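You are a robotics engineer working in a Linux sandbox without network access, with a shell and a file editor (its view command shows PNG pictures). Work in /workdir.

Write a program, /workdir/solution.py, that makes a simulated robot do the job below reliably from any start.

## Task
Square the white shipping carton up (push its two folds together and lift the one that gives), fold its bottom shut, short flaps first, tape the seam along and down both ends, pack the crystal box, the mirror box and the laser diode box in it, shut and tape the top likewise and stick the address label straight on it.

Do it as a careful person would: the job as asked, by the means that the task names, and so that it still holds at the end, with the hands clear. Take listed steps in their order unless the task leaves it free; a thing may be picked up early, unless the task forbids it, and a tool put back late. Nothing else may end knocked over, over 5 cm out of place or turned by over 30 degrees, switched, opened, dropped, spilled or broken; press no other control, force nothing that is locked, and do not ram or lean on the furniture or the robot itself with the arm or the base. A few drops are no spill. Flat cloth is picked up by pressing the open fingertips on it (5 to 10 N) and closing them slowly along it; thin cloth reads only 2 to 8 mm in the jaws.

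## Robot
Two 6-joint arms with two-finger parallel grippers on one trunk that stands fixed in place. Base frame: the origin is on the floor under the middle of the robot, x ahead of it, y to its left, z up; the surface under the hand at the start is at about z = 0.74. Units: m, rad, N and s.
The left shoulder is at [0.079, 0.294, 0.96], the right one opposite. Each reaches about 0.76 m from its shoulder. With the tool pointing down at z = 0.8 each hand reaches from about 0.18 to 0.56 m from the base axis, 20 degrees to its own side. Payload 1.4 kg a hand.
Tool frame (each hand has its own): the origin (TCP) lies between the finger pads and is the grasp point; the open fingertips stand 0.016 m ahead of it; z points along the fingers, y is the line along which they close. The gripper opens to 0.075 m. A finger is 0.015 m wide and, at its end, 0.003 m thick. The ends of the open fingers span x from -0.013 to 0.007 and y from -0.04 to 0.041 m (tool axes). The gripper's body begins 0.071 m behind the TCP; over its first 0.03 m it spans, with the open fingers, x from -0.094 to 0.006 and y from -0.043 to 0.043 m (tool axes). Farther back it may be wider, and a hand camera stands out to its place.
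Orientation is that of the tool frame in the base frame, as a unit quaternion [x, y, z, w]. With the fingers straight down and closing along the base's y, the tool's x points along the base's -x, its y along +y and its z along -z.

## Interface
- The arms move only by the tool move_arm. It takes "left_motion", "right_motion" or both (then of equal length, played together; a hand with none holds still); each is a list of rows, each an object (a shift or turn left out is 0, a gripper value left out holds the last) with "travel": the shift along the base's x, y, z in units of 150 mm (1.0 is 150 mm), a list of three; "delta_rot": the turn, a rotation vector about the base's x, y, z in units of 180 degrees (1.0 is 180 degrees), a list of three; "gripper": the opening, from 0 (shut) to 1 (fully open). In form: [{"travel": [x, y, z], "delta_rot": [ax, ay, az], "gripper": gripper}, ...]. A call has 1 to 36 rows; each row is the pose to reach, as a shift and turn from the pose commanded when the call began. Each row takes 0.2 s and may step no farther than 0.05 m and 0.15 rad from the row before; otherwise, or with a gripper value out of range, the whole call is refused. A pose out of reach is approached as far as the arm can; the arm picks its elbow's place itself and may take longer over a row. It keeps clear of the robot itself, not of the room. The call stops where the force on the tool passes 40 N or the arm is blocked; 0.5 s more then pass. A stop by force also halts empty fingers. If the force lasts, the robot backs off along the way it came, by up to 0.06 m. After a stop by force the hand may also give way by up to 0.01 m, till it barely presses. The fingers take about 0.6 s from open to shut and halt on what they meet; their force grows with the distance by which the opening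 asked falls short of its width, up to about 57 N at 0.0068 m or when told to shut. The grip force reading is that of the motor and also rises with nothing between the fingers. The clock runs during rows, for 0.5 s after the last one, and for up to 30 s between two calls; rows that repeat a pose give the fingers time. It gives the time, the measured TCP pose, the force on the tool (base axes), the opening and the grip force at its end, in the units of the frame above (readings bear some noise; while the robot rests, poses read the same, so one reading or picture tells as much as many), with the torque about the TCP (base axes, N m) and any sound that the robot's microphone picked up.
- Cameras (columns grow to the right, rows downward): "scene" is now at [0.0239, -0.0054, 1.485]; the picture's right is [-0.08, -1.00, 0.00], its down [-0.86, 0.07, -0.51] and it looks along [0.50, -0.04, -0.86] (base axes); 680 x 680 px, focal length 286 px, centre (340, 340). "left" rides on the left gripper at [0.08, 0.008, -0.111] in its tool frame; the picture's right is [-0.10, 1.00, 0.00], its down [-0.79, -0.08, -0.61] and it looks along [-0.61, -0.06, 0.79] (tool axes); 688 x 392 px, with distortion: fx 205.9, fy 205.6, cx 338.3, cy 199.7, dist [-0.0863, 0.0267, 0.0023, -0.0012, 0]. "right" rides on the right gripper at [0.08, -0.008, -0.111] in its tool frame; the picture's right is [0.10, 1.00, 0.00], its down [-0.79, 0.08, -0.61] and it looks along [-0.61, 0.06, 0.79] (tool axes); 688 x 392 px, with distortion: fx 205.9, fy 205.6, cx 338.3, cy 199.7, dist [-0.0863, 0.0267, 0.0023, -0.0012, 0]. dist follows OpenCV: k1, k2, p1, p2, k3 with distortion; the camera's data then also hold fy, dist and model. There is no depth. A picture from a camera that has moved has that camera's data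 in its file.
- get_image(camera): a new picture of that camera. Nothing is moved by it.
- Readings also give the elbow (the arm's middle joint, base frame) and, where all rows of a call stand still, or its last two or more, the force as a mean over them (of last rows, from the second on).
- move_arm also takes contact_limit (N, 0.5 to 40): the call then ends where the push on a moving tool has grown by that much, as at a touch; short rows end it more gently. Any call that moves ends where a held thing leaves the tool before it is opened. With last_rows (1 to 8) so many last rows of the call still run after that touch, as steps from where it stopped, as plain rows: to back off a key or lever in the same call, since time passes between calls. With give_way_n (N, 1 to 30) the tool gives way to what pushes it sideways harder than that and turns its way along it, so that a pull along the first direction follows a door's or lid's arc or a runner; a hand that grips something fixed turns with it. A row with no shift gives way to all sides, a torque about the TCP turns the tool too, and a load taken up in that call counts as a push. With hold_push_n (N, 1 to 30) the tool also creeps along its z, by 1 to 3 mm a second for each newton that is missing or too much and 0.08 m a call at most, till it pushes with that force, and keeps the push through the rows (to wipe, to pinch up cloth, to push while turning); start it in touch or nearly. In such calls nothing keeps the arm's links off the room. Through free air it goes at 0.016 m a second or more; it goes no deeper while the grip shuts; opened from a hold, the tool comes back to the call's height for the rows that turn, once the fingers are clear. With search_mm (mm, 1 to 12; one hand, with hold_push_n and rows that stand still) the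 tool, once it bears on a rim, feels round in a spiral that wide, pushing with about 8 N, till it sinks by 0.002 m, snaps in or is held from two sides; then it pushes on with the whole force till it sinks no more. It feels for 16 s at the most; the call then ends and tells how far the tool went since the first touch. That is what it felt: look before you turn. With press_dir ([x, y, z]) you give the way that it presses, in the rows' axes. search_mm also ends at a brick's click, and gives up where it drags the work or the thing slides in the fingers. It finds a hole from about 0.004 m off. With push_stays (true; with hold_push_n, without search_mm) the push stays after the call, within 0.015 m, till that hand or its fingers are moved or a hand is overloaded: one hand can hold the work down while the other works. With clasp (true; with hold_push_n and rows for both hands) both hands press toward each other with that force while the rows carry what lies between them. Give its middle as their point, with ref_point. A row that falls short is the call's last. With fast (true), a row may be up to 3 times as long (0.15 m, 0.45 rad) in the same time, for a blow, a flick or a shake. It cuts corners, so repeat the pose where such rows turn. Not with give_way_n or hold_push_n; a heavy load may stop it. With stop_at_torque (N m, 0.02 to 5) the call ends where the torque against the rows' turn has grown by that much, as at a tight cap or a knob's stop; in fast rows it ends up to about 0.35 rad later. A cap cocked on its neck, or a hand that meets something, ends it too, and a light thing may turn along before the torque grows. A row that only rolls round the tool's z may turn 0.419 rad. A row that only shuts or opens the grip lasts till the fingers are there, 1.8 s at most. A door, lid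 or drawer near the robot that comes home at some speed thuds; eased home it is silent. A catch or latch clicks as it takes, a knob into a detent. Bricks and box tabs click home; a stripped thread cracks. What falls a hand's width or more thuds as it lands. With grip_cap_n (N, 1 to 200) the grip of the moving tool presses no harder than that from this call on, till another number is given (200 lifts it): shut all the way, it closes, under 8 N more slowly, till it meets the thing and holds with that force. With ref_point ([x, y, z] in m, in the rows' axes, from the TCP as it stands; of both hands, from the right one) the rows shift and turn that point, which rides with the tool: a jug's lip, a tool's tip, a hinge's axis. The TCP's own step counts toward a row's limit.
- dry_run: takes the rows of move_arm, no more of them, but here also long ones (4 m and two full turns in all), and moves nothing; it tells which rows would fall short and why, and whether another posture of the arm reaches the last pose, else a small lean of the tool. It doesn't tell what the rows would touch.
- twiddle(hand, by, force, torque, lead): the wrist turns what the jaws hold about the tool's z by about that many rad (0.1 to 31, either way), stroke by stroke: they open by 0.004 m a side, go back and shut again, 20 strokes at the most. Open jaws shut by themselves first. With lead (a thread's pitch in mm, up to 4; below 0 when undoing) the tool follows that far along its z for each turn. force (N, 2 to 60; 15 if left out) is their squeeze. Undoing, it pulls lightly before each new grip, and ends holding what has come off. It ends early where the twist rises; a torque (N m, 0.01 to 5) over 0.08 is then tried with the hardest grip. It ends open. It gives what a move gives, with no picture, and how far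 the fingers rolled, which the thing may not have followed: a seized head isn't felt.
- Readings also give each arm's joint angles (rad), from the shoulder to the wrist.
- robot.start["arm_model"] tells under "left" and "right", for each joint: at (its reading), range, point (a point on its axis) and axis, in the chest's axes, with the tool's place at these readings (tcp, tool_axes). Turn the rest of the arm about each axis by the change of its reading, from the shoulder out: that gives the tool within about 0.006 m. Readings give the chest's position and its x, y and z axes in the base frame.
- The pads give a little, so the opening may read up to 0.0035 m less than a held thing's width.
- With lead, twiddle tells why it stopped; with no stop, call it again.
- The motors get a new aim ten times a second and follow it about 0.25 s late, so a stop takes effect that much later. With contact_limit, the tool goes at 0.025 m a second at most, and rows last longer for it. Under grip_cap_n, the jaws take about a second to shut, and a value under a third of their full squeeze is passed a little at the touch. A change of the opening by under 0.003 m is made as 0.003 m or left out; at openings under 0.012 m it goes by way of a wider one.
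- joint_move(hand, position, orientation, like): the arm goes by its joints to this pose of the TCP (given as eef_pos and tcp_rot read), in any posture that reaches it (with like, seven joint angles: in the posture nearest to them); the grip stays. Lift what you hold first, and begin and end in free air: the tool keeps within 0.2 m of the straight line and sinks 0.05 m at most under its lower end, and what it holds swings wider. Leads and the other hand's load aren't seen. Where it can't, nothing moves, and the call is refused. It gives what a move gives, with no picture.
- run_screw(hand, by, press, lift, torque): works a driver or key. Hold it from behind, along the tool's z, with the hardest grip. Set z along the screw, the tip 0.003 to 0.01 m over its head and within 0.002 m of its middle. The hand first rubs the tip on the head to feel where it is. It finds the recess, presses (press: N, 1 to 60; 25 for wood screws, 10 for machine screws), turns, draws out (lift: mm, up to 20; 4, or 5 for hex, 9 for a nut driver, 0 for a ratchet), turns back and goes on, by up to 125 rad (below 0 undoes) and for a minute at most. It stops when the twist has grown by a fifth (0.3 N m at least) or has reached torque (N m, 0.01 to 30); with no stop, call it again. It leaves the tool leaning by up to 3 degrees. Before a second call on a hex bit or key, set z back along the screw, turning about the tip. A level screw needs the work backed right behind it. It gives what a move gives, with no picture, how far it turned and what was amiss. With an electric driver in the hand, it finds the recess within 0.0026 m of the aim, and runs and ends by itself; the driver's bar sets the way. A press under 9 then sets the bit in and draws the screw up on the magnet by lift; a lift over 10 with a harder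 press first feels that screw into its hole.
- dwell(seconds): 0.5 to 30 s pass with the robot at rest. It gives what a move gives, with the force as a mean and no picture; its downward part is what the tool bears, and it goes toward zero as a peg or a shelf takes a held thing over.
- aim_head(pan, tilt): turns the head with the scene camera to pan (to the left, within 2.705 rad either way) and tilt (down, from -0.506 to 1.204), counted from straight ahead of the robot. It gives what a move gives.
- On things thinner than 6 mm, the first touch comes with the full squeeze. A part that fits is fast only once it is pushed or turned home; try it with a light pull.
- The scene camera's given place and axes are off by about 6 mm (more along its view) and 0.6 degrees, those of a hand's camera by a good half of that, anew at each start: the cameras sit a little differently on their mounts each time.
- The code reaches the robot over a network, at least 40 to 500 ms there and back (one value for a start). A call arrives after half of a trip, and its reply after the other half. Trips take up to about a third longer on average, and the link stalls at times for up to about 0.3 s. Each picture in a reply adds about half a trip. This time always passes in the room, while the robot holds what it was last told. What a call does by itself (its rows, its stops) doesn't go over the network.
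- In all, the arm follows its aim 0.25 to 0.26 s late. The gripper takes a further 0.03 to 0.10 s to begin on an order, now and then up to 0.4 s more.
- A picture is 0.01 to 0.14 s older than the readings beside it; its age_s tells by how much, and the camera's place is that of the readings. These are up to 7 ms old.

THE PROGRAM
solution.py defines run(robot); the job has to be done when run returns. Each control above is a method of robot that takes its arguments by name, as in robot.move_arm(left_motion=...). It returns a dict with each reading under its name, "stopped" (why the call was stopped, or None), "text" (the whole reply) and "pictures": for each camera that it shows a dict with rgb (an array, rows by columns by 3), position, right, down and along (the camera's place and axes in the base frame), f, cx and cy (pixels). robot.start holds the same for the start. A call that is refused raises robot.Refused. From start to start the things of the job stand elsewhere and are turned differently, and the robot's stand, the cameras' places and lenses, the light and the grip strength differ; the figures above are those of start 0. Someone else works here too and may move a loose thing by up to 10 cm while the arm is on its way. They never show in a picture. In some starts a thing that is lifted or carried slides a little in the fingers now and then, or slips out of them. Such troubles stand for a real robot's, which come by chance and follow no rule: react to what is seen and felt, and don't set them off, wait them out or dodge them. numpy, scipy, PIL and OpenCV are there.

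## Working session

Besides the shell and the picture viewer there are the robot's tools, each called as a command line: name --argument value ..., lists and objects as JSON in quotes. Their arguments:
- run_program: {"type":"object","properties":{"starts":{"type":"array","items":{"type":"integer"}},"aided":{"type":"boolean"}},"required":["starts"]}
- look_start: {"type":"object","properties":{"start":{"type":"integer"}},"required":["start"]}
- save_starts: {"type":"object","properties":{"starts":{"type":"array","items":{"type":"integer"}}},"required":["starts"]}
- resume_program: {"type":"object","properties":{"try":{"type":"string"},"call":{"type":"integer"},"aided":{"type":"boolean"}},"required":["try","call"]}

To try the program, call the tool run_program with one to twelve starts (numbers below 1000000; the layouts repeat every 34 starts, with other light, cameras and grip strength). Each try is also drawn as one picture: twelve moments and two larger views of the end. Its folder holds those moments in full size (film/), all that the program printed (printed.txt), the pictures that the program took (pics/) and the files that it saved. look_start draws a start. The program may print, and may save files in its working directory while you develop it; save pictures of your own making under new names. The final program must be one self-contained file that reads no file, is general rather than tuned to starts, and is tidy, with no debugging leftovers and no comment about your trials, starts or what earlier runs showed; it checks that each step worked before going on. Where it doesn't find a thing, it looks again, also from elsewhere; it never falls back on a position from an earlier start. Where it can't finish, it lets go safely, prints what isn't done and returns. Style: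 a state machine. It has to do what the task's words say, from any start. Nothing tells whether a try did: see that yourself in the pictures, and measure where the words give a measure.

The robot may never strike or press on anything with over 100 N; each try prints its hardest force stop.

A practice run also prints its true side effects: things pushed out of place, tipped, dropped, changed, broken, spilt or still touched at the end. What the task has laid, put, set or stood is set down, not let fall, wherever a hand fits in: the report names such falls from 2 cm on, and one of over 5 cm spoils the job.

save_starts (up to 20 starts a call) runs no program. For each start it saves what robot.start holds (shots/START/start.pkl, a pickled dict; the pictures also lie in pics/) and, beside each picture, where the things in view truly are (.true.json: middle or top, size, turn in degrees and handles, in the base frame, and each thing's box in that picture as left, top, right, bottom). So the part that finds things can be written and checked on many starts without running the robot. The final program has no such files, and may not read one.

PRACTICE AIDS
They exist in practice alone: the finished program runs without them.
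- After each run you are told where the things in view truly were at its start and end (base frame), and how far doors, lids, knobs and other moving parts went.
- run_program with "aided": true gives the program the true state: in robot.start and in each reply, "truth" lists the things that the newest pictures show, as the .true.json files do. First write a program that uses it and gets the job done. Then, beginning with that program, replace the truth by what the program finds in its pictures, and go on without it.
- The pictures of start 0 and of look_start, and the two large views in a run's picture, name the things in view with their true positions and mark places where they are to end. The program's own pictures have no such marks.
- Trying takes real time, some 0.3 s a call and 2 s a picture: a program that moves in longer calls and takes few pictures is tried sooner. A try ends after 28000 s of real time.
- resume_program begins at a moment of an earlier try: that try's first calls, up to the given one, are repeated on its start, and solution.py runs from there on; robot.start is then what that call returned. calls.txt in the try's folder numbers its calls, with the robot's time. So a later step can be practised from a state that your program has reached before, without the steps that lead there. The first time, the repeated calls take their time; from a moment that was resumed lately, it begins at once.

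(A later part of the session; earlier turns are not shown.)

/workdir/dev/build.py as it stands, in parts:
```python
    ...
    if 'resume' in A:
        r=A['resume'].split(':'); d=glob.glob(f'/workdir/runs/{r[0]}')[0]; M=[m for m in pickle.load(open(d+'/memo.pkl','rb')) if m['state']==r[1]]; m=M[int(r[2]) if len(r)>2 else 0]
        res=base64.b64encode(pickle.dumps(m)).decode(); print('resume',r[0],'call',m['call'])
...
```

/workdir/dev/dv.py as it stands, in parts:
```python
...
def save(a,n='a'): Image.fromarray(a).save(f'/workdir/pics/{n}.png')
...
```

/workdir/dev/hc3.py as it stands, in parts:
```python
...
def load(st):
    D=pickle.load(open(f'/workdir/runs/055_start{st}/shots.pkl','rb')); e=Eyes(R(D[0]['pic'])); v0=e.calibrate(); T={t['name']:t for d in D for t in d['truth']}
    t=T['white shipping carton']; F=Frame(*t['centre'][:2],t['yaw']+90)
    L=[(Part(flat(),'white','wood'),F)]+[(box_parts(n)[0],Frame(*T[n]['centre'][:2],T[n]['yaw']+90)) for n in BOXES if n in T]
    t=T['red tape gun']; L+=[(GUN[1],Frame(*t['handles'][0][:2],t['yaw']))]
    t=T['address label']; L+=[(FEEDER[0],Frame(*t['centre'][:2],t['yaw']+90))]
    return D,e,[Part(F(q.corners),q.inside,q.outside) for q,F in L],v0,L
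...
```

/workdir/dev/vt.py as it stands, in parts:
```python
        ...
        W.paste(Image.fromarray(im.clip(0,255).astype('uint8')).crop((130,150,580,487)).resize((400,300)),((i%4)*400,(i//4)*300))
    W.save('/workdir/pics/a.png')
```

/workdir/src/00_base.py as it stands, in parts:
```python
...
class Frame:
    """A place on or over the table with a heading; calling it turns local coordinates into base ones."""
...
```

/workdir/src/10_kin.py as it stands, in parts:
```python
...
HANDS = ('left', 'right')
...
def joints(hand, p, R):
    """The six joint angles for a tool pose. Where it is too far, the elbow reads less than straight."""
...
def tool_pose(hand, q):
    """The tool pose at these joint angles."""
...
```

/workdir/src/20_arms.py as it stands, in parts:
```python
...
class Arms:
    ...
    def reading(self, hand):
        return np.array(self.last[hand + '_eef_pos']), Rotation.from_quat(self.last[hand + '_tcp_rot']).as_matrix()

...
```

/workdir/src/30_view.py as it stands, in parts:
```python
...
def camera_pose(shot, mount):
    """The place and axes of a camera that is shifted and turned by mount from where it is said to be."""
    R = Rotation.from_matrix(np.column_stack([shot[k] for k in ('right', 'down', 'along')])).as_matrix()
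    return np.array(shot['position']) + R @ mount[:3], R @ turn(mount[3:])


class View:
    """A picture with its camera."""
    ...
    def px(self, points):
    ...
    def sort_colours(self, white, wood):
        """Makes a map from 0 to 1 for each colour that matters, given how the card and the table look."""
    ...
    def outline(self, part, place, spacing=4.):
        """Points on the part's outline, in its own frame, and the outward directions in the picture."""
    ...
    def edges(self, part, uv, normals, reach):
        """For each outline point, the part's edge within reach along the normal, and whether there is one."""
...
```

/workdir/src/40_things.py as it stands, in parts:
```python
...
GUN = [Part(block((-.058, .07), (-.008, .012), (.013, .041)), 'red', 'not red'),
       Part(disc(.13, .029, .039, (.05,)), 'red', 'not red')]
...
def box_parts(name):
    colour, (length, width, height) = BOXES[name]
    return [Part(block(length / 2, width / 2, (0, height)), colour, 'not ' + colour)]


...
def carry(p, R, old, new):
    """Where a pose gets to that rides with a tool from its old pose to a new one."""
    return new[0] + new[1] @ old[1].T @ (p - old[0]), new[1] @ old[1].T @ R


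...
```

run_program --starts '[0,9,11,18]' --aided true

```text
start 0: the program ran to its end; ended at 164 s after 94 calls; force stops 0; side effects: none; picture: runs/056_start0/film.png
truly, at the start (base frame, m): white shipping carton middle [0.437, -0.125, 0.742], turned -103.0 degrees; crystal box middle [0.468, 0.185, 0.757], turned 37.0 degrees; white shipping carton inside top [0.394, -0.115, 0.818], turned -103.0 degrees; mirror box middle [0.447, 0.085, 0.757], turned 26.0 degrees; laser diode box middle [0.326, 0.143, 0.755], turned 22.0 degrees; address label middle [0.585, 0.142, 0.815], turned -89.0 degrees; white shipping carton front bottom flap middle [0.35, -0.105, 0.742], turned to 0.0 degrees (shut 90.0, open 0.0); white shipping carton left bottom flap middle [0.362, -0.072, 0.748], turned to 0.0 degrees (shut 90.0, open 0.0); white shipping carton back bottom flap middle [0.316, -0.251, 0.751], turned to 0.0 degrees (shut 90.0, open 0.0); white shipping carton left wall middle [0.445, -0.091, 0.748], turned to 2.0 degrees (shut 90.0, open 0.0); white shipping carton back wall middle [0.403, -0.271, 0.751], turned to 178.0 degrees (shut 90.0, open 0.0); white shipping carton left top flap middle [0.528, -0.11, 0.748], turned to 0.0 degrees (shut 90.0, open 0.0); white shipping carton front top flap middle [0.523, -0.145, 0.742], turned to 0.0 degrees (shut 90.0, open 0.0); white shipping carton back top flap middle [0.489, -0.291, 0.751], turned to 0.0 degrees (shut 90.0, open 0.0); label feeder middle [0.611, 0.142, 0.777], turned -89.0 degrees
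truly, at the end (base frame, m): white shipping carton middle [0.412, -0.078, 0.742], turned -89.0 degrees; crystal box middle [0.468, 0.195, 0.757], turned 40.0 degrees; mirror box middle [0.392, 0.297, 0.757], turned 0.0 degrees; laser diode box middle [0.326, 0.143, 0.755], turned 22.0 degrees; address label middle [0.585, 0.142, 0.815], turned -89.0 degrees; red tape gun middle [0.382, -0.549, 0.769], turned -110.0 degrees; white shipping carton left bottom flap middle [0.325, 0.018, 0.818], turned to 0.0 degrees (shut 90.0, open 0.0); white shipping carton right bottom flap middle [0.329, -0.205, 0.817], turned to -0.0 degrees (shut 90.0, open 0.0); white shipping carton left wall middle [0.41, 0.02, 0.818], turned to 79.1 degrees (shut 90.0, open 0.0); white shipping carton right wall middle [0.414, -0.204, 0.817], turned to 79.1 degrees (shut 90.0, open 0.0); white shipping carton back bottom flap middle [0.324, -0.108, 0.893], turned to 0.1 degrees (shut 90.0, open 0.0); white shipping carton left top flap middle [0.495, 0.021, 0.818], turned to 1.4 degrees (shut 90.0, open 0.0); white shipping carton right top flap middle [0.499, -0.202, 0.817], turned to -0.0 degrees (shut 90.0, open 0.0); white shipping carton back wall middle [0.412, -0.106, 0.893], turned to 101.0 degrees (shut 90.0, open 0.0)
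truly, parts that move: white shipping carton front bottom flap turns from 90 (shut) to 0 (open) degrees: 0 at the start, 0 to 1.2 on the way, 1.2 at the end; white shipping carton left bottom flap turns from 90 (shut) to 0 (open) degrees: 0 at the start, 0 to 0 on the way, 0 at the end; white shipping carton back bottom flap turns from 90 (shut) to 0 (open) degrees: 0 at the start, 0 to 0.1 on the way, 0.1 at the end; white shipping carton left wall turns from 90 (shut) to 0 (open) degrees: 2 at the start, 2 to 135 on the way, 79.1 at the end; white shipping carton back wall turns from 90 (shut) to 0 (open) degrees: 178 at the start, 45 to 178 on the way, 101 at the end; white shipping carton left top flap turns from 90 (shut) to 0 (open) degrees: 0 at the start, 0 to 1.4 on the way, 1.4 at the end; white shipping carton front top flap turns from 90 (shut) to 0 (open) degrees: 0 at the start, 0 to 1.1 on the way, 0.9 at the end; white shipping carton back top flap turns from 90 (shut) to 0 (open) degrees: 0 at the start, 0 to 0.1 on the way, 0.1 at the end
Done.

start 9: the program ran to its end; ended at 183 s after 103 calls; force stops 0; side effects: none; picture: runs/056_start9/film.png
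truly, at the start (base frame, m): white shipping carton middle [0.322, 0.006, 0.742], turned -84.0 degrees; crystal box middle [0.35, 0.255, 0.757], turned -124.0 degrees; white shipping carton inside top [0.277, 0.002, 0.818], turned -84.0 degrees; mirror box middle [0.541, 0.343, 0.757], turned -179.0 degrees; laser diode box middle [0.259, 0.192, 0.755], turned 9.0 degrees; address label middle [0.448, 0.225, 0.815], turned -89.0 degrees; white shipping carton left bottom flap middle [0.234, 0.033, 0.748], turned to 0.0 degrees (shut 90.0, open 0.0); white shipping carton left wall middle [0.318, 0.041, 0.748], turned to 2.0 degrees (shut 90.0, open 0.0); white shipping carton front bottom flap middle [0.233, -0.002, 0.742], turned to 0.0 degrees (shut 90.0, open 0.0); white shipping carton left top flap middle [0.403, 0.049, 0.748], turned to 0.0 degrees (shut 90.0, open 0.0); white shipping carton front top flap middle [0.41, 0.015, 0.742], turned to 0.0 degrees (shut 90.0, open 0.0); white shipping carton back wall middle [0.336, -0.143, 0.751], turned to 178.0 degrees (shut 90.0, open 0.0); white shipping carton back bottom flap middle [0.248, -0.152, 0.751], turned to 0.0 degrees (shut 90.0, open 0.0); white shipping carton back top flap middle [0.425, -0.134, 0.751], turned to 0.0 degrees (shut 90.0, open 0.0); label feeder middle [0.474, 0.225, 0.777], turned -89.0 degrees; leaflet middle [0.702, -0.011, 0.873], turned -98.0 degrees
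truly, at the end (base frame, m): crystal box middle [0.35, 0.255, 0.757], turned -124.0 degrees; white shipping carton inside top [0.354, -0.057, 0.818], turned -90.0 degrees; mirror box middle [0.541, 0.343, 0.757], turned -179.0 degrees; laser diode box middle [0.259, 0.192, 0.755], turned 9.0 degrees; address label middle [0.448, 0.225, 0.815], turned -89.0 degrees; red tape gun middle [0.384, -0.557, 0.769], turned -111.0 degrees; label feeder middle [0.474, 0.225, 0.777], turned -89.0 degrees; white shipping carton right bottom flap middle [0.313, -0.241, 0.744], turned to 0.0 degrees (shut 90.0, open 0.0); white shipping carton back bottom flap middle [0.309, -0.206, 0.751], turned to 0.0 degrees (shut 90.0, open 0.0); white shipping carton right wall middle [0.398, -0.242, 0.744], turned to 2.0 degrees (shut 90.0, open 0.0); white shipping carton back wall middle [0.398, -0.207, 0.751], turned to 178.0 degrees (shut 90.0, open 0.0); white shipping carton left bottom flap middle [0.314, -0.021, 0.748], turned to 0.0 degrees (shut 90.0, open 0.0); white shipping carton left wall middle [0.399, -0.022, 0.748], turned to 2.0 degrees (shut 90.0, open 0.0)
truly, parts that move: white shipping carton left bottom flap turns from 90 (shut) to 0 (open) degrees: 0 at the start, 0 to 0 on the way, 0 at the end; white shipping carton left wall turns from 90 (shut) to 0 (open) degrees: 2 at the start, 2 to 2 on the way, 2 at the end; white shipping carton front bottom flap turns from 90 (shut) to 0 (open) degrees: 0 at the start, 0 to 0 on the way, 0 at the end; white shipping carton left top flap turns from 90 (shut) to 0 (open) degrees: 0 at the start, 0 to 0 on the way, 0 at the end; white shipping carton front top flap turns from 90 (shut) to 0 (open) degrees: 0 at the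 start, 0 to 0 on the way, 0 at the end; white shipping carton back wall turns from 90 (shut) to 0 (open) degrees: 178 at the start, 178 to 178 on the way, 178 at the end; white shipping carton back bottom flap turns from 90 (shut) to 0 (open) degrees: 0 at the start, 0 to 0 on the way, 0 at the end; white shipping carton back top flap turns from 90 (shut) to 0 (open) degrees: 0 at the start, 0 to 0 on the way, 0 at the end
Not done: slide_flat does not get there.

start 11: the program ran to its end; ended at 216 s after 117 calls; force stops 0; side effects: none; picture: runs/056_start11/film.png
truly, at the start (base frame, m): white shipping carton middle [0.451, -0.097, 0.742], turned -61.0 degrees; crystal box middle [0.369, 0.245, 0.757], turned -42.0 degrees; white shipping carton inside top [0.412, -0.119, 0.818], turned -61.0 degrees; mirror box middle [0.528, 0.126, 0.757], turned 144.0 degrees; laser diode box middle [0.399, 0.083, 0.755], turned -15.0 degrees; address label middle [0.652, 0.147, 0.815], turned -120.0 degrees; white shipping carton left bottom flap middle [0.359, -0.107, 0.748], turned to 0.0 degrees (shut 90.0, open 0.0); white shipping carton front bottom flap middle [0.373, -0.14, 0.742], turned to 0.0 degrees (shut 90.0, open 0.0); white shipping carton left wall middle [0.434, -0.067, 0.748], turned to 2.0 degrees (shut 90.0, open 0.0); white shipping carton back bottom flap middle [0.445, -0.272, 0.751], turned to 0.0 degrees (shut 90.0, open 0.0); white shipping carton left top flap middle [0.508, -0.026, 0.748], turned to 0.0 degrees (shut 90.0, open 0.0); white shipping carton front top flap middle [0.529, -0.055, 0.742], turned to 0.0 degrees (shut 90.0, open 0.0); white shipping carton back wall middle [0.523, -0.229, 0.751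], turned to 178.0 degrees (shut 90.0, open 0.0); white shipping carton back top flap middle [0.601, -0.186, 0.751], turned to 0.0 degrees (shut 90.0, open 0.0); label feeder middle [0.675, 0.134, 0.777], turned -120.0 degrees; red tape gun middle [0.496, -0.46, 0.769], turned 24.0 degrees
truly, at the end (base frame, m): white shipping carton middle [0.421, -0.079, 0.742], turned -82.0 degrees; crystal box middle [0.369, 0.245, 0.757], turned -42.0 degrees; white shipping carton inside top [0.377, -0.085, 0.818], turned -82.0 degrees; mirror box middle [0.528, 0.126, 0.757], turned 144.0 degrees; laser diode box middle [0.411, 0.139, 0.755], turned -115.0 degrees; address label middle [0.652, 0.147, 0.815], turned -120.0 degrees; red tape gun middle [0.381, -0.553, 0.769], turned -110.0 degrees; white shipping carton right bottom flap middle [0.363, -0.274, 0.744], turned to -0.1 degrees (shut 90.0, open 0.0); white shipping carton back bottom flap middle [0.354, -0.24, 0.751], turned to 0.5 degrees (shut 90.0, open 0.0); white shipping carton back wall middle [0.442, -0.227, 0.751], turned to 178.0 degrees (shut 90.0, open 0.0); white shipping carton left bottom flap middle [0.332, -0.056, 0.748], turned to 0.0 degrees (shut 90.0, open 0.0)
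truly, parts that move: white shipping carton left bottom flap turns from 90 (shut) to 0 (open) degrees: 0 at the start, 0 to 0 on the way, 0 at the end; white shipping carton front bottom flap turns from 90 (shut) to 0 (open) degrees: 0 at the start, 0 to 0 on the way, 0 at the end; white shipping carton left wall turns from 90 (shut) to 0 (open) degrees: 2 at the start, 2 to 2 on the way, 2 at the end; white shipping carton back bottom flap turns from 90 (shut) to 0 (open) degrees: 0 at the start, 0 to 0.5 on the way, 0.5 at the end; white shipping carton left top flap turns from 90 (shut) to 0 (open) degrees: 0 at the start, 0 to 0 on the way, 0 at the end; white shipping carton front top flap turns from 90 (shut) to 0 (open) degrees: 0 at the start, 0 to 0 on the way, 0 at the end; white shipping carton back wall turns from 90 (shut) to 0 (open) degrees: 178 at the start, 178 to 178 on the way, 178 at the end; white shipping carton back top flap turns from 90 (shut) to 0 (open) degrees: 0 at the start, 0 to 0 on the way, 0 at the end
Not done: slide_flat does not get there.

start 18: the program ran to its end; ended at 100 s after 65 calls; force stops 0; side effects: none; picture: runs/056_start18/film.png
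truly, at the start (base frame, m): white shipping carton middle [0.447, -0.11, 0.742], turned 16.0 degrees; crystal box middle [0.497, 0.323, 0.757], turned 172.0 degrees; white shipping carton inside top [0.459, -0.153, 0.818], turned 16.0 degrees; mirror box middle [0.412, 0.103, 0.757], turned 162.0 degrees; laser diode box middle [0.353, 0.196, 0.755], turned -171.0 degrees; address label middle [0.499, 0.163, 0.815], turned -91.0 degrees; white shipping carton left top flap middle [0.39, -0.039, 0.748], turned to 0.0 degrees (shut 90.0, open 0.0); white shipping carton left wall middle [0.413, -0.12, 0.748], turned to 2.0 degrees (shut 90.0, open 0.0); white shipping carton front top flap middle [0.423, -0.025, 0.742], turned to 0.0 degrees (shut 90.0, open 0.0); label feeder middle [0.525, 0.163, 0.777], turned -91.0 degrees; white shipping carton left bottom flap middle [0.437, -0.202, 0.748], turned to 0.0 degrees (shut 90.0, open 0.0); white shipping carton front bottom flap middle [0.472, -0.196, 0.742], turned to 0.0 degrees (shut 90.0, open 0.0); white shipping carton back top flap middle [0.567, 0.016, 0.751], turned to 0.0 degrees (shut 90.0, open 0.0); white shipping carton back wall middle [0.591, -0.069, 0.751], turned to 178.0 degrees (shut 90.0, open 0.0); white shipping carton back bottom flap middle [0.616, -0.154, 0.751], turned to 0.0 degrees (shut 90.0, open 0.0)
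truly, at the end (base frame, m): white shipping carton middle [0.447, -0.11, 0.742], turned 16.0 degrees; crystal box middle [0.497, 0.323, 0.757], turned 172.0 degrees; white shipping carton inside top [0.459, -0.153, 0.818], turned 16.0 degrees; mirror box middle [0.412, 0.103, 0.757], turned 162.0 degrees; laser diode box middle [0.353, 0.196, 0.755], turned -171.0 degrees; address label middle [0.499, 0.163, 0.815], turned -91.0 degrees; label feeder middle [0.525, 0.163, 0.777], turned -91.0 degrees; red tape gun middle [0.512, -0.439, 0.769], turned 5.0 degrees; white shipping carton left bottom flap middle [0.437, -0.202, 0.748], turned to 0.0 degrees (shut 90.0, open 0.0)
truly, parts that move: white shipping carton left top flap turns from 90 (shut) to 0 (open) degrees: 0 at the start, 0 to 0 on the way, 0 at the end; white shipping carton left wall turns from 90 (shut) to 0 (open) degrees: 2 at the start, 2 to 2 on the way, 2 at the end; white shipping carton front top flap turns from 90 (shut) to 0 (open) degrees: 0 at the start, 0 to 0 on the way, 0 at the end; white shipping carton left bottom flap turns from 90 (shut) to 0 (open) degrees: 0 at the start, 0 to 0 on the way, 0 at the end; white shipping carton front bottom flap turns from 90 (shut) to 0 (open) degrees: 0 at the start, 0 to 0 on the way, 0 at the end; white shipping carton back top flap turns from 90 (shut) to 0 (open) degrees: 0 at the start, 0 to 0 on the way, 0 at the end; white shipping carton back wall turns from 90 (shut) to 0 (open) degrees: 178 at the start, 178 to 178 on the way, 178 at the end; white shipping carton back bottom flap turns from 90 (shut) to 0 (open) degrees: 0 at the start, 0 to 0 on the way, 0 at the end
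make_room: the mirror box is no longer where it was
make_room: the mirror box is no longer where it was
make_room: the mirror box is no longer where it was
Not done: make_room and all that follows it.
```

```bash
cd /workdir; sed -n '/== make_room/,$p' runs/056_start0/log.txt | grep -v " home:" | cut -c1-175; echo; grep -A14 -m1 "== slide" runs/056_start9/log.txt | cut -c1-170; grep "== slide" runs/056_start{9,11}/log.txt | cut -c15-120; grep "?" runs/056_start18/log.txt | tail -5; grep -h END runs/056*/log.txt
```

```text
== make_room bottom call 32 t 44 | C[0.437, -0.125, 0.742] y-103 t0 w2
  ? find_box mirror box (0.448,0.086,23.2)
  35 [47] take:751<take_box:817 l e[-2,3,-1] a0 F[0,0,0] g75 m29   | C[0.437, -0.125, 0.742] y-103 t0 w2
  36 [48] take:752<take_box:817 l e[-1,0,2] a1 F[0,0,-1] g75 m39   | C[0.437, -0.125, 0.742] y-103 t0 w2
  ? refine (0.448,0.085,26.1)
  38 [50] take:757<take_box:817 l e[1,-1,3] a0 F[0,0,-1] g75 m53   | C[0.437, -0.125, 0.742] y-103 t0 w2
  39 [53] take:758<take_box:817 l e[-1,0,0] a0 F[0,0,0] g50 m53   | C[0.437, -0.125, 0.742] y-103 t0 w2
  40 [55] make_room:835 l e[-3,1,-5] a1 F[0,0,2] g50 m36   | C[0.437, -0.125, 0.742] y-103 t0 w2
  41 [57] make_room:836 l e[-2,0,0] a1 F[0,0,0] g50 m51   | C[0.437, -0.125, 0.742] y-103 t0 w2
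  42 [60] make_room:837 l e[1,1,2] a0 F[0,0,-2] g50 m52   | C[0.437, -0.125, 0.742] y-103 t0 w2
  43 [61] let_go:768<make_room:838 l e[1,1,1] a0 F[0,0,-1] g72 m52   | C[0.437, -0.125, 0.742] y-103 t0 w2
  44 [63] let_go:769<make_room:838 l e[-1,0,-4] a0 F[0,0,3] g72 m50   | C[0.437, -0.125, 0.742] y-103 t0 w2
  ? find_box mirror box (0.393,0.297,4.4)
== make_room bottom call 46 t 65 | C[0.437, -0.125, 0.742] y-103 t0 w2
== turn_gun bottom call 46 t 65 | C[0.437, -0.125, 0.742] y-103 t0 w2
  ? find_flat (0.420,-0.197,-12.7)
  ? find_gun (0.345,-0.555,5.8)
  50 [68] take:751<take_gun:848 r e[-4,-1,2] a0 F[1,0,-1] g75 m31   | C[0.437, -0.125, 0.742] y-103 t0 w2
  51 [69] take:752<take_gun:848 r e[-1,-2,3] a0 F[0,0,-1] g75 m42   | C[0.437, -0.125, 0.742] y-103 t0 w2
  ? refine (0.357,-0.557,6.8)
  53 [71] take:757<take_gun:848 r e[0,-3,3] a0 F[0,0,-1] g52 m57   | C[0.437, -0.125, 0.742] y-103 t0 w2
  54 [73] take:758<take_gun:848 r e[-1,-2,1] a0 F[0,0,0] g22 m57   | C[0.437, -0.125, 0.742] y-103 t0 w2
  55 [74] lay_gun:855<turn_gun:869 r e[4,-1,-4] a1 F[1,1,6] g22 m48   | C[0.437, -0.125, 0.742] y-103 t0 w2
  56 [80] lay_gun:856<turn_gun:869 r e[-5,-4,-3] a2 F[0,-1,5] g22 m34   | C[0.437, -0.125, 0.742] y-103 t0 w2
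  57 [82] lay_gun:858<turn_gun:869 r e[-3,1,1] a1 F[0,0,-1] g22 m34   | C[0.437, -0.125, 0.742] y-103 t0 w2
  58 [84] let_go:768<lay_gun:859 r e[0,-1,1] a0 F[0,0,-1] g44 m34   | C[0.437, -0.125, 0.742] y-103 t0 w2
  59 [85] let_go:769<lay_gun:859 r e[-1,1,-4] a0 F[0,0,2] g44 m29   | C[0.437, -0.125, 0.742] y-103 t0 w2
  ? find_gun (0.396,-0.452,250.1)
== slide_flat bottom call 61 t 88 | C[0.437, -0.125, 0.742] y-103 t0 w2
  ? find_flat (0.420,-0.197,-12.7)
  63 [92] slide_flat:887 l e[3,-5,8] a2 F[0,0,-2] g0 m0 r e[-1,0,2] a0 F[0,0,-1] g0 m41   | C[0.437, -0.125, 0.742] y-103 t0 w2
  64 [94] slide_flat:888 l e[-7,5,-18] a3 F[0,0,5] g0 m24 r e[2,1,3] a0 F[0,0,-2] g0 m60   | C[0.437, -0.125, 0.742] y-103 t0 w2
  65 [96] slide_flat:890 l e[-2,0,2] a0 F[0,0,-5] g0 m25 r e[-5,0,6] a1 F[1,0,-10] g0 m59   | C[0.437, -0.125, 0.742] y-103 t0 w2
  66 [98] slide_flat:891 l e[0,-17,2] a3 F[0,2,-5] g0 m54 r e[-2,-18,7] a4 F[1,2,-9] g0 m65   | C[0.419, -0.091, 0.742] y-91 t0 w2
  67 [101] slide_flat:892 l e[-1,1,-4] a0 F[0,0,1] g0 m40 r e[-1,0,-4] a0 F[0,0,2] g0 m38   | C[0.419, -0.089, 0.742] y-91 t0 w2
== slide_flat bottom call 68 t 104 | C[0.419, -0.089, 0.742] y-91 t0 w2
  ? find_flat (0.418,-0.163,-0.2)
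  70 [108] slide_flat:887 l e[0,0,3] a1 F[0,0,-1] g0 m30 r e[2,-1,1] a0 F[0,0,0] g0 m41   | C[0.419, -0.089, 0.742] y-91 t0 w2
  71 [110] slide_flat:888 l e[-1,-2,4] a0 F[0,0,-1] g0 m43 r e[0,0,2] a0 F[0,0,-1] g0 m63   | C[0.419, -0.089, 0.742] y-91 t0 w2
  72 [111] slide_flat:890 l e[-5,2,2] a1 F[1,0,-6] g0 m44 r e[-5,-1,7] a1 F[1,0,-10] g0 m62   | C[0.419, -0.089, 0.742] y-91 t0 w2
  73 [113] slide_flat:891 l e[0,-13,2] a2 F[0,1,-5] g0 m51 r e[-2,-16,6] a4 F[1,2,-10] g0 m62   | C[0.419, -0.089, 0.742] y-91 t0 w2
  74 [115] slide_flat:892 l e[-1,2,-5] a1 F[0,0,1] g0 m37 r e[-2,-2,-4] a0 F[0,0,2] g0 m39   | C[0.419, -0.089, 0.742] y-91 t0 w2
== slide_flat bottom call 75 t 119 | C[0.419, -0.089, 0.742] y-91 t0 w2
  ? find_flat (0.418,-0.162,-0.1)
  77 [123] slide_flat:887 l e[1,-4,2] a0 F[0,0,0] g0 m30 r e[-3,-2,3] a0 F[1,0,-2] g0 m41   | C[0.419, -0.089, 0.742] y-91 t0 w2
  78 [124] slide_flat:888 l e[0,-1,4] a0 F[0,0,-1] g0 m44 r e[1,-1,2] a0 F[0,0,-1] g0 m63   | C[0.419, -0.089, 0.742] y-91 t0 w2
  79 [126] slide_flat:890 l e[-5,4,3] a2 F[1,0,-6] g0 m44 r e[-5,-1,6] a1 F[1,0,-10] g0 m62   | C[0.419, -0.089, 0.743] y-91 t0 w2
  80 [128] slide_flat:891 l e[-1,-12,2] a2 F[0,1,-5] g0 m51 r e[-2,-16,6] a4 F[1,2,-10] g0 m62   | C[0.419, -0.088, 0.742] y-91 t0 w2
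  81 [130] slide_flat:892 l e[-1,0,-3] a1 F[0,0,1] g0 m36 r e[-1,-2,-2] a0 F[0,0,1] g0 m39   | C[0.418, -0.088, 0.742] y-90 t0 w2
== slide_flat bottom call 82 t 133 | C[0.418, -0.088, 0.742] y-90 t0 w2
  ? find_flat (0.418,-0.162,-0.0)
== square_up bottom call 83 t 133 | C[0.418, -0.088, 0.742] y-90 t0 w2
  ? find_flat (0.418,-0.162,-0.1)
  85 [137] square_up:910 l e[0,-1,1] a0 F[0,0,0] g0 m52 r e[-1,1,1] a0 F[0,0,-1] g75 m22   | C[0.418, -0.088, 0.742] y-90 t0 w2
  86 [139] square_up:911 l e[0,1,3] a1 F[0,-1,-2] g0 m52 r e[0,0,4] a0 F[0,0,-2] g75 m46   | C[0.418, -0.088, 0.742] y-90 t0 w2
  87 [141] square_up:912 l e[0,2,2] a0 F[0,-1,-1] g0 m53 r e[4,-19,4] a3 F[1,3,-3] g75 m41   | C[0.418, -0.088, 0.742] y-90 t0 w2
  89 [150] square_up:913 r e[4,-8,8] a3 F[0,2,-4] g75 m18   | C[0.42, -0.074, 0.744] y-90 t1 w89
  90 [151] square_up:914 l e[2,6,-6] a2 F[0,-2,0] g0 m30 r e[2,-4,3] a2 F[0,1,-2] g75 m19   | C[0.419, -0.079, 0.744] y-90 t1 w89
  91 [156] square_up:915 r e[-1,-45,11] a9 F[0,7,-9] g75 m3   | C[0.417, -0.078, 0.749] y-92 t4 w135
  92 [160] square_up:916 r e[0,0,1] a0 F[0,0,-1] g75 m31   | C[0.414, -0.078, 0.746] y-90 t2 w81
  93 [162] square_up:917 l e[-3,-1,-4] a1 F[0,1,2] g0 m43 r e[-1,1,-4] a1 F[0,-1,2] g75 m19   | C[0.412, -0.078, 0.742] y-89 t0 w79
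== stand_up bottom call 94 t 164 | C[0.412, -0.078, 0.742] y-89 t0 w79
END C[0.412, -0.078, 0.742] y-89 t0 w79 {'left': [-0.8, 1.4, -0.8, 5.3, 3.6, 1.0, 21.4, -3.6, -0.9], 'right': [-0.1, -1.5, 1.1, -2.8, 0.7, 0.3, -6.9, -2.7, -3.1]}

== slide_flat bottom call 47 t 69 | C[0.322, 0.006, 0.742] y-84 t0 w2
  ? find_flat (0.329,-0.067,6.2)
  49 [73] slide_flat:887 l e[-2,2,2] a0 F[0,0,-1] g0 m47 r e[0,2,3] a1 F[0,0,-2] g0 m53   | C[0.322, 0.006, 0.742] y-84 t0 w2
  50 [75] slide_flat:888 l e[1,-1,1] a0 F[0,0,0] g0 m62 r e[0,1,1] a0 F[0,0,-1] g0 m41   | C[0.322, 0.006, 0.742] y-84 t0 w2
  51 [76] slide_flat:890 l e[-4,4,4] a1 F[1,-1,-9] g0 m61 r e[-6,-2,5] a1 F[2,1,-13] g0 m41   | C[0.322, 0.006, 0.742] y-84 t0 w2
  52 [80] slide_flat:891 l e[-23,22,-1] a7 F[2,-2,-6] g0 m44 r e[-20,13,6] a6 F[2,-2,-11] g0 m53   | C[0.322, 0.006, 0.742] y-84 t0 w2
  53 [82] slide_flat:892 l e[1,0,-4] a0 F[0,0,1] g0 m22 r e[-2,-1,-3] a1 F[0,0,2] g0 m46   | C[0.322, 0.006, 0.742] y-84 t0 w2
  54 [86] home:729<slide_flat:893 l e[0,1,1] a0 F[0,0,-1] g0 m12 r e[2,-1,-2] a0 F[0,0,2] g0 m15   | C[0.322, 0.006, 0.742] y-84 t0 w2
== slide_flat bottom call 54 t 86 | C[0.322, 0.006, 0.742] y-84 t0 w2
  ? find_flat (0.393,-0.126,1.5)
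  56 [89] slide_flat:887 l e[-2,1,2] a0 F[0,0,-1] g0 m36 r e[0,0,4] a1 F[0,0,-2] g0 m51   | C[0.322, 0.006, 0.742] y-84 t0 w2
  57 [91] slide_flat:888 l e[0,0,4] a0 F[0,0,-2] g0 m55 r e[0,0,3] a1 F[0,0,-2] g0 m50   | C[0.322, 0.006, 0.742] y-84 t0 w2
  58 [92] slide_flat:890 l e[-5,4,0] a2 F[0,0,-6] g0 m58 r e[-5,-2,6] a1 F[1,0,-11] g0 m49   | C[0.322, 0.006, 0.742] y-84 t0 w2
  59 [94] slide_flat:891 l e[-23,20,-1] a7 F[2,-1,-7] g0 m45 r e[-20,11,6] a5 F[2,-1,-11] g0 m54   | C[0.322, 0.006, 0.742] y-84 t0 w2
  60 [96] slide_flat:892 l e[0,1,-4] a1 F[0,0,1] g0 m24 r e[-2,1,-4] a1 F[0,0,2] g0 m45   | C[0.322, 0.006, 0.742] y-84 t0 w2
9/log.txt:== slide_flat bottom call 47 t 69 | C[0.322, 0.006, 0.742] y-84 t0 w2
9/log.txt:== slide_flat bottom call 54 t 86 | C[0.322, 0.006, 0.742] y-84 t0 w2
9/log.txt:== slide_flat bottom call 61 t 99 | C[0.322, 0.006, 0.742] y-84 t0 w2
9/log.txt:== slide_flat bottom call 68 t 113 | C[0.322, 0.006, 0.742] y-84 t0 w2
9/log.txt:== slide_flat bottom call 75 t 127 | C[0.322, 0.006, 0.742] y-84 t0 w2
9/log.txt:== slide_flat bottom call 82 t 141 | C[0.322, 0.006, 0.742] y-84 t0 w2
9/log.txt:== slide_flat bottom call 89 t 155 | C[0.322, 0.006, 0.742] y-84 t0 w2
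9/log.txt:== slide_flat bottom call 96 t 169 | C[0.322, 0.006, 0.742] y-84 t0 w2
11/log.txt:== slide_flat bottom call 61 t 91 | C[0.451, -0.097, 0.742] y-61 t0 w2
11/log.txt:== slide_flat bottom call 68 t 109 | C[0.43, -0.086, 0.742] y-73 t0 w2
11/log.txt:== slide_flat bottom call 75 t 125 | C[0.425, -0.083, 0.742] y-77 t0 w2
11/log.txt:== slide_flat bottom call 82 t 140 | C[0.423, -0.082, 0.742] y-79 t0 w2
11/log.txt:== slide_flat bottom call 89 t 155 | C[0.422, -0.081, 0.742] y-80 t0 w2
11/log.txt:== slide_flat bottom call 96 t 170 | C[0.421, -0.079, 0.742] y-81 t0 w2
11/log.txt:== slide_flat bottom call 103 t 186 | C[0.421, -0.079, 0.742] y-82 t0 w2
11/log.txt:== slide_flat bottom call 110 t 201 | C[0.421, -0.079, 0.742] y-82 t0 w2
  ? refine None
  ? find_box mirror box (0.411,0.102,73.7)
  ? refine None
  ? find_box mirror box (0.412,0.103,76.0)
  ? refine None
END C[0.412, -0.078, 0.742] y-89 t0 w79 {'left': [-0.8, 1.4, -0.8, 5.3, 3.6, 1.0, 21.4, -3.6, -0.9], 'right': [-0.1, -1.5, 1.1, -2.8, 0.7, 0.3, -6.9, -2.7, -3.1]}
END C[0.421, -0.079, 0.742] y-82 t0 w2 {'left': [0.8, 1.7, -0.9, 2.6, -1.6, 2.2, 7.9, -1.0, 3.7], 'right': [-0.6, -0.1, 0.9, -1.0, 1.4, -0.4, 1.9, -0.4, 1.8]}
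END C[0.447, -0.11, 0.742] y16 t0 w2 {'left': [0.5, 1.4, -2.0, -4.6, -0.3, -0.4, -28.5, -0.1, 1.5], 'right': [-0.7, -0.5, 0.8, 1.9, -0.9, -3.1, 9.3, 10.2, -2.1]}
END C[0.322, 0.006, 0.742] y-84 t0 w2 {'left': [0.3, 1.2, -1.4, 2.0, 1.6, -1.6, 0.9, -4.3, -3.0], 'right': [-0.1, -1.1, 3.9, 2.1, 1.2, -1.0, 30.7, -1.6, 2.8]}
```

```bash
cd /workdir/dev; cat > pv.py <<'P'
import glob,pickle,time,sys
for f in sorted(glob.glob('/workdir/src/[0-6]*.py')): exec(open(f).read())
from PIL import Image, ImageDraw
np.set_printoptions(suppress=True,linewidth=200)
class Run:
    def __init__(s,name):
        s.d=glob.glob('/workdir/runs/'+name)[0]; s.P=pickle.load(open(s.d+'/pics.pkl','rb')); s.M=pickle.load(open(s.d+'/memo.pkl','rb')); s.m=s.M[-1]
    def view(s,p):
        e=s.m['eyes']; cam=p['cam']; c=camera_pose(p['pic'],e['mount'][cam])
        if cam in HANDS:
            rd=(np.array(p['read'][cam+'_eef_pos']),Rotation.from_quat(p['read'][cam+'_tcp_rot']).as_matrix()); c=carry(*c,rd,s.pose(p,cam))
        return View(p['pic'],*c).sort_colours(e['white'],e['wood'])
    def pose(s,p,cam):
        er=s.m['arms']['error'][cam]; a,b=tool_pose(cam,joints(cam,np.array(p['read'][cam+'_eef_pos']),Rotation.from_quat(p['read'][cam+'_tcp_rot']).as_matrix())+er[:6]); return a+er[6:],b
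    def pics(s,who='',cam=''): return [p for p in s.P if who in p['who'] and cam in p['cam']]
def draw(v,L=(),crop=None,scale=1,text='',reach=3):
    im=Image.fromarray(v.rgb.astype('uint8')); hand=im.width==688
    crop=crop or ((0,0,688,392) if hand else (200,190,520,430)); im=im.crop(crop); im=im.resize((int(im.width*scale),int(im.height*scale)),Image.BICUBIC); d=ImageDraw.Draw(im)
    for part,F in L:
        if isinstance(part,np.ndarray): uv=v.px(F(part)); ok=[2]*len(uv)
        else:
            pts,n=v.outline(part,F)
            if not len(pts): continue
            uv=v.px(F(pts)); ok=v.edges(part,uv,n,reach)[1]
        for q,o in zip((uv+.5-crop[:2])*scale,ok): d.rectangle((q[0]-.5,q[1]-.5,q[0]+.5,q[1]+.5),fill=[(255,0,255),(0,255,255),(0,255,0)][int(o)])
    if hand: im=im.rotate(180)
    ImageDraw.Draw(im).text((3,3),text,fill=(255,0,255)); return im
def sheet(ims,cols=2):
    w,h=max(i.width for i in ims),max(i.height for i in ims); W=Image.new('RGB',(w*cols,h*((len(ims)+cols-1)//cols)))
    for j,i in enumerate(ims): W.paste(i,((j%cols)*w,(j//cols)*h))
    W.save('/workdir/pics/a.png')
def tf(p,n): t=p['truth'][n]; return Frame(*t['handles'][0][:2],t['yaw']) if 'gun' in n else Frame(*t['centre'][:2],t['yaw']+90)
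P
python3 - <<'P'
from pv import *
r=Run('056_start18'); p=r.pics('take:','left')[0]; ims=[draw(r.view(p),[(box_parts('mirror box')[0],tf(p,'mirror box'))])]
for n in (0,9,11):
    r=Run(f'056_start{n}'); p=r.pics('take:','right')[0]; ims.append(draw(r.view(p),[(g,tf(p,'red tape gun')) for g in GUN]))
sheet(ims)
P
```

```text
(no output)
```

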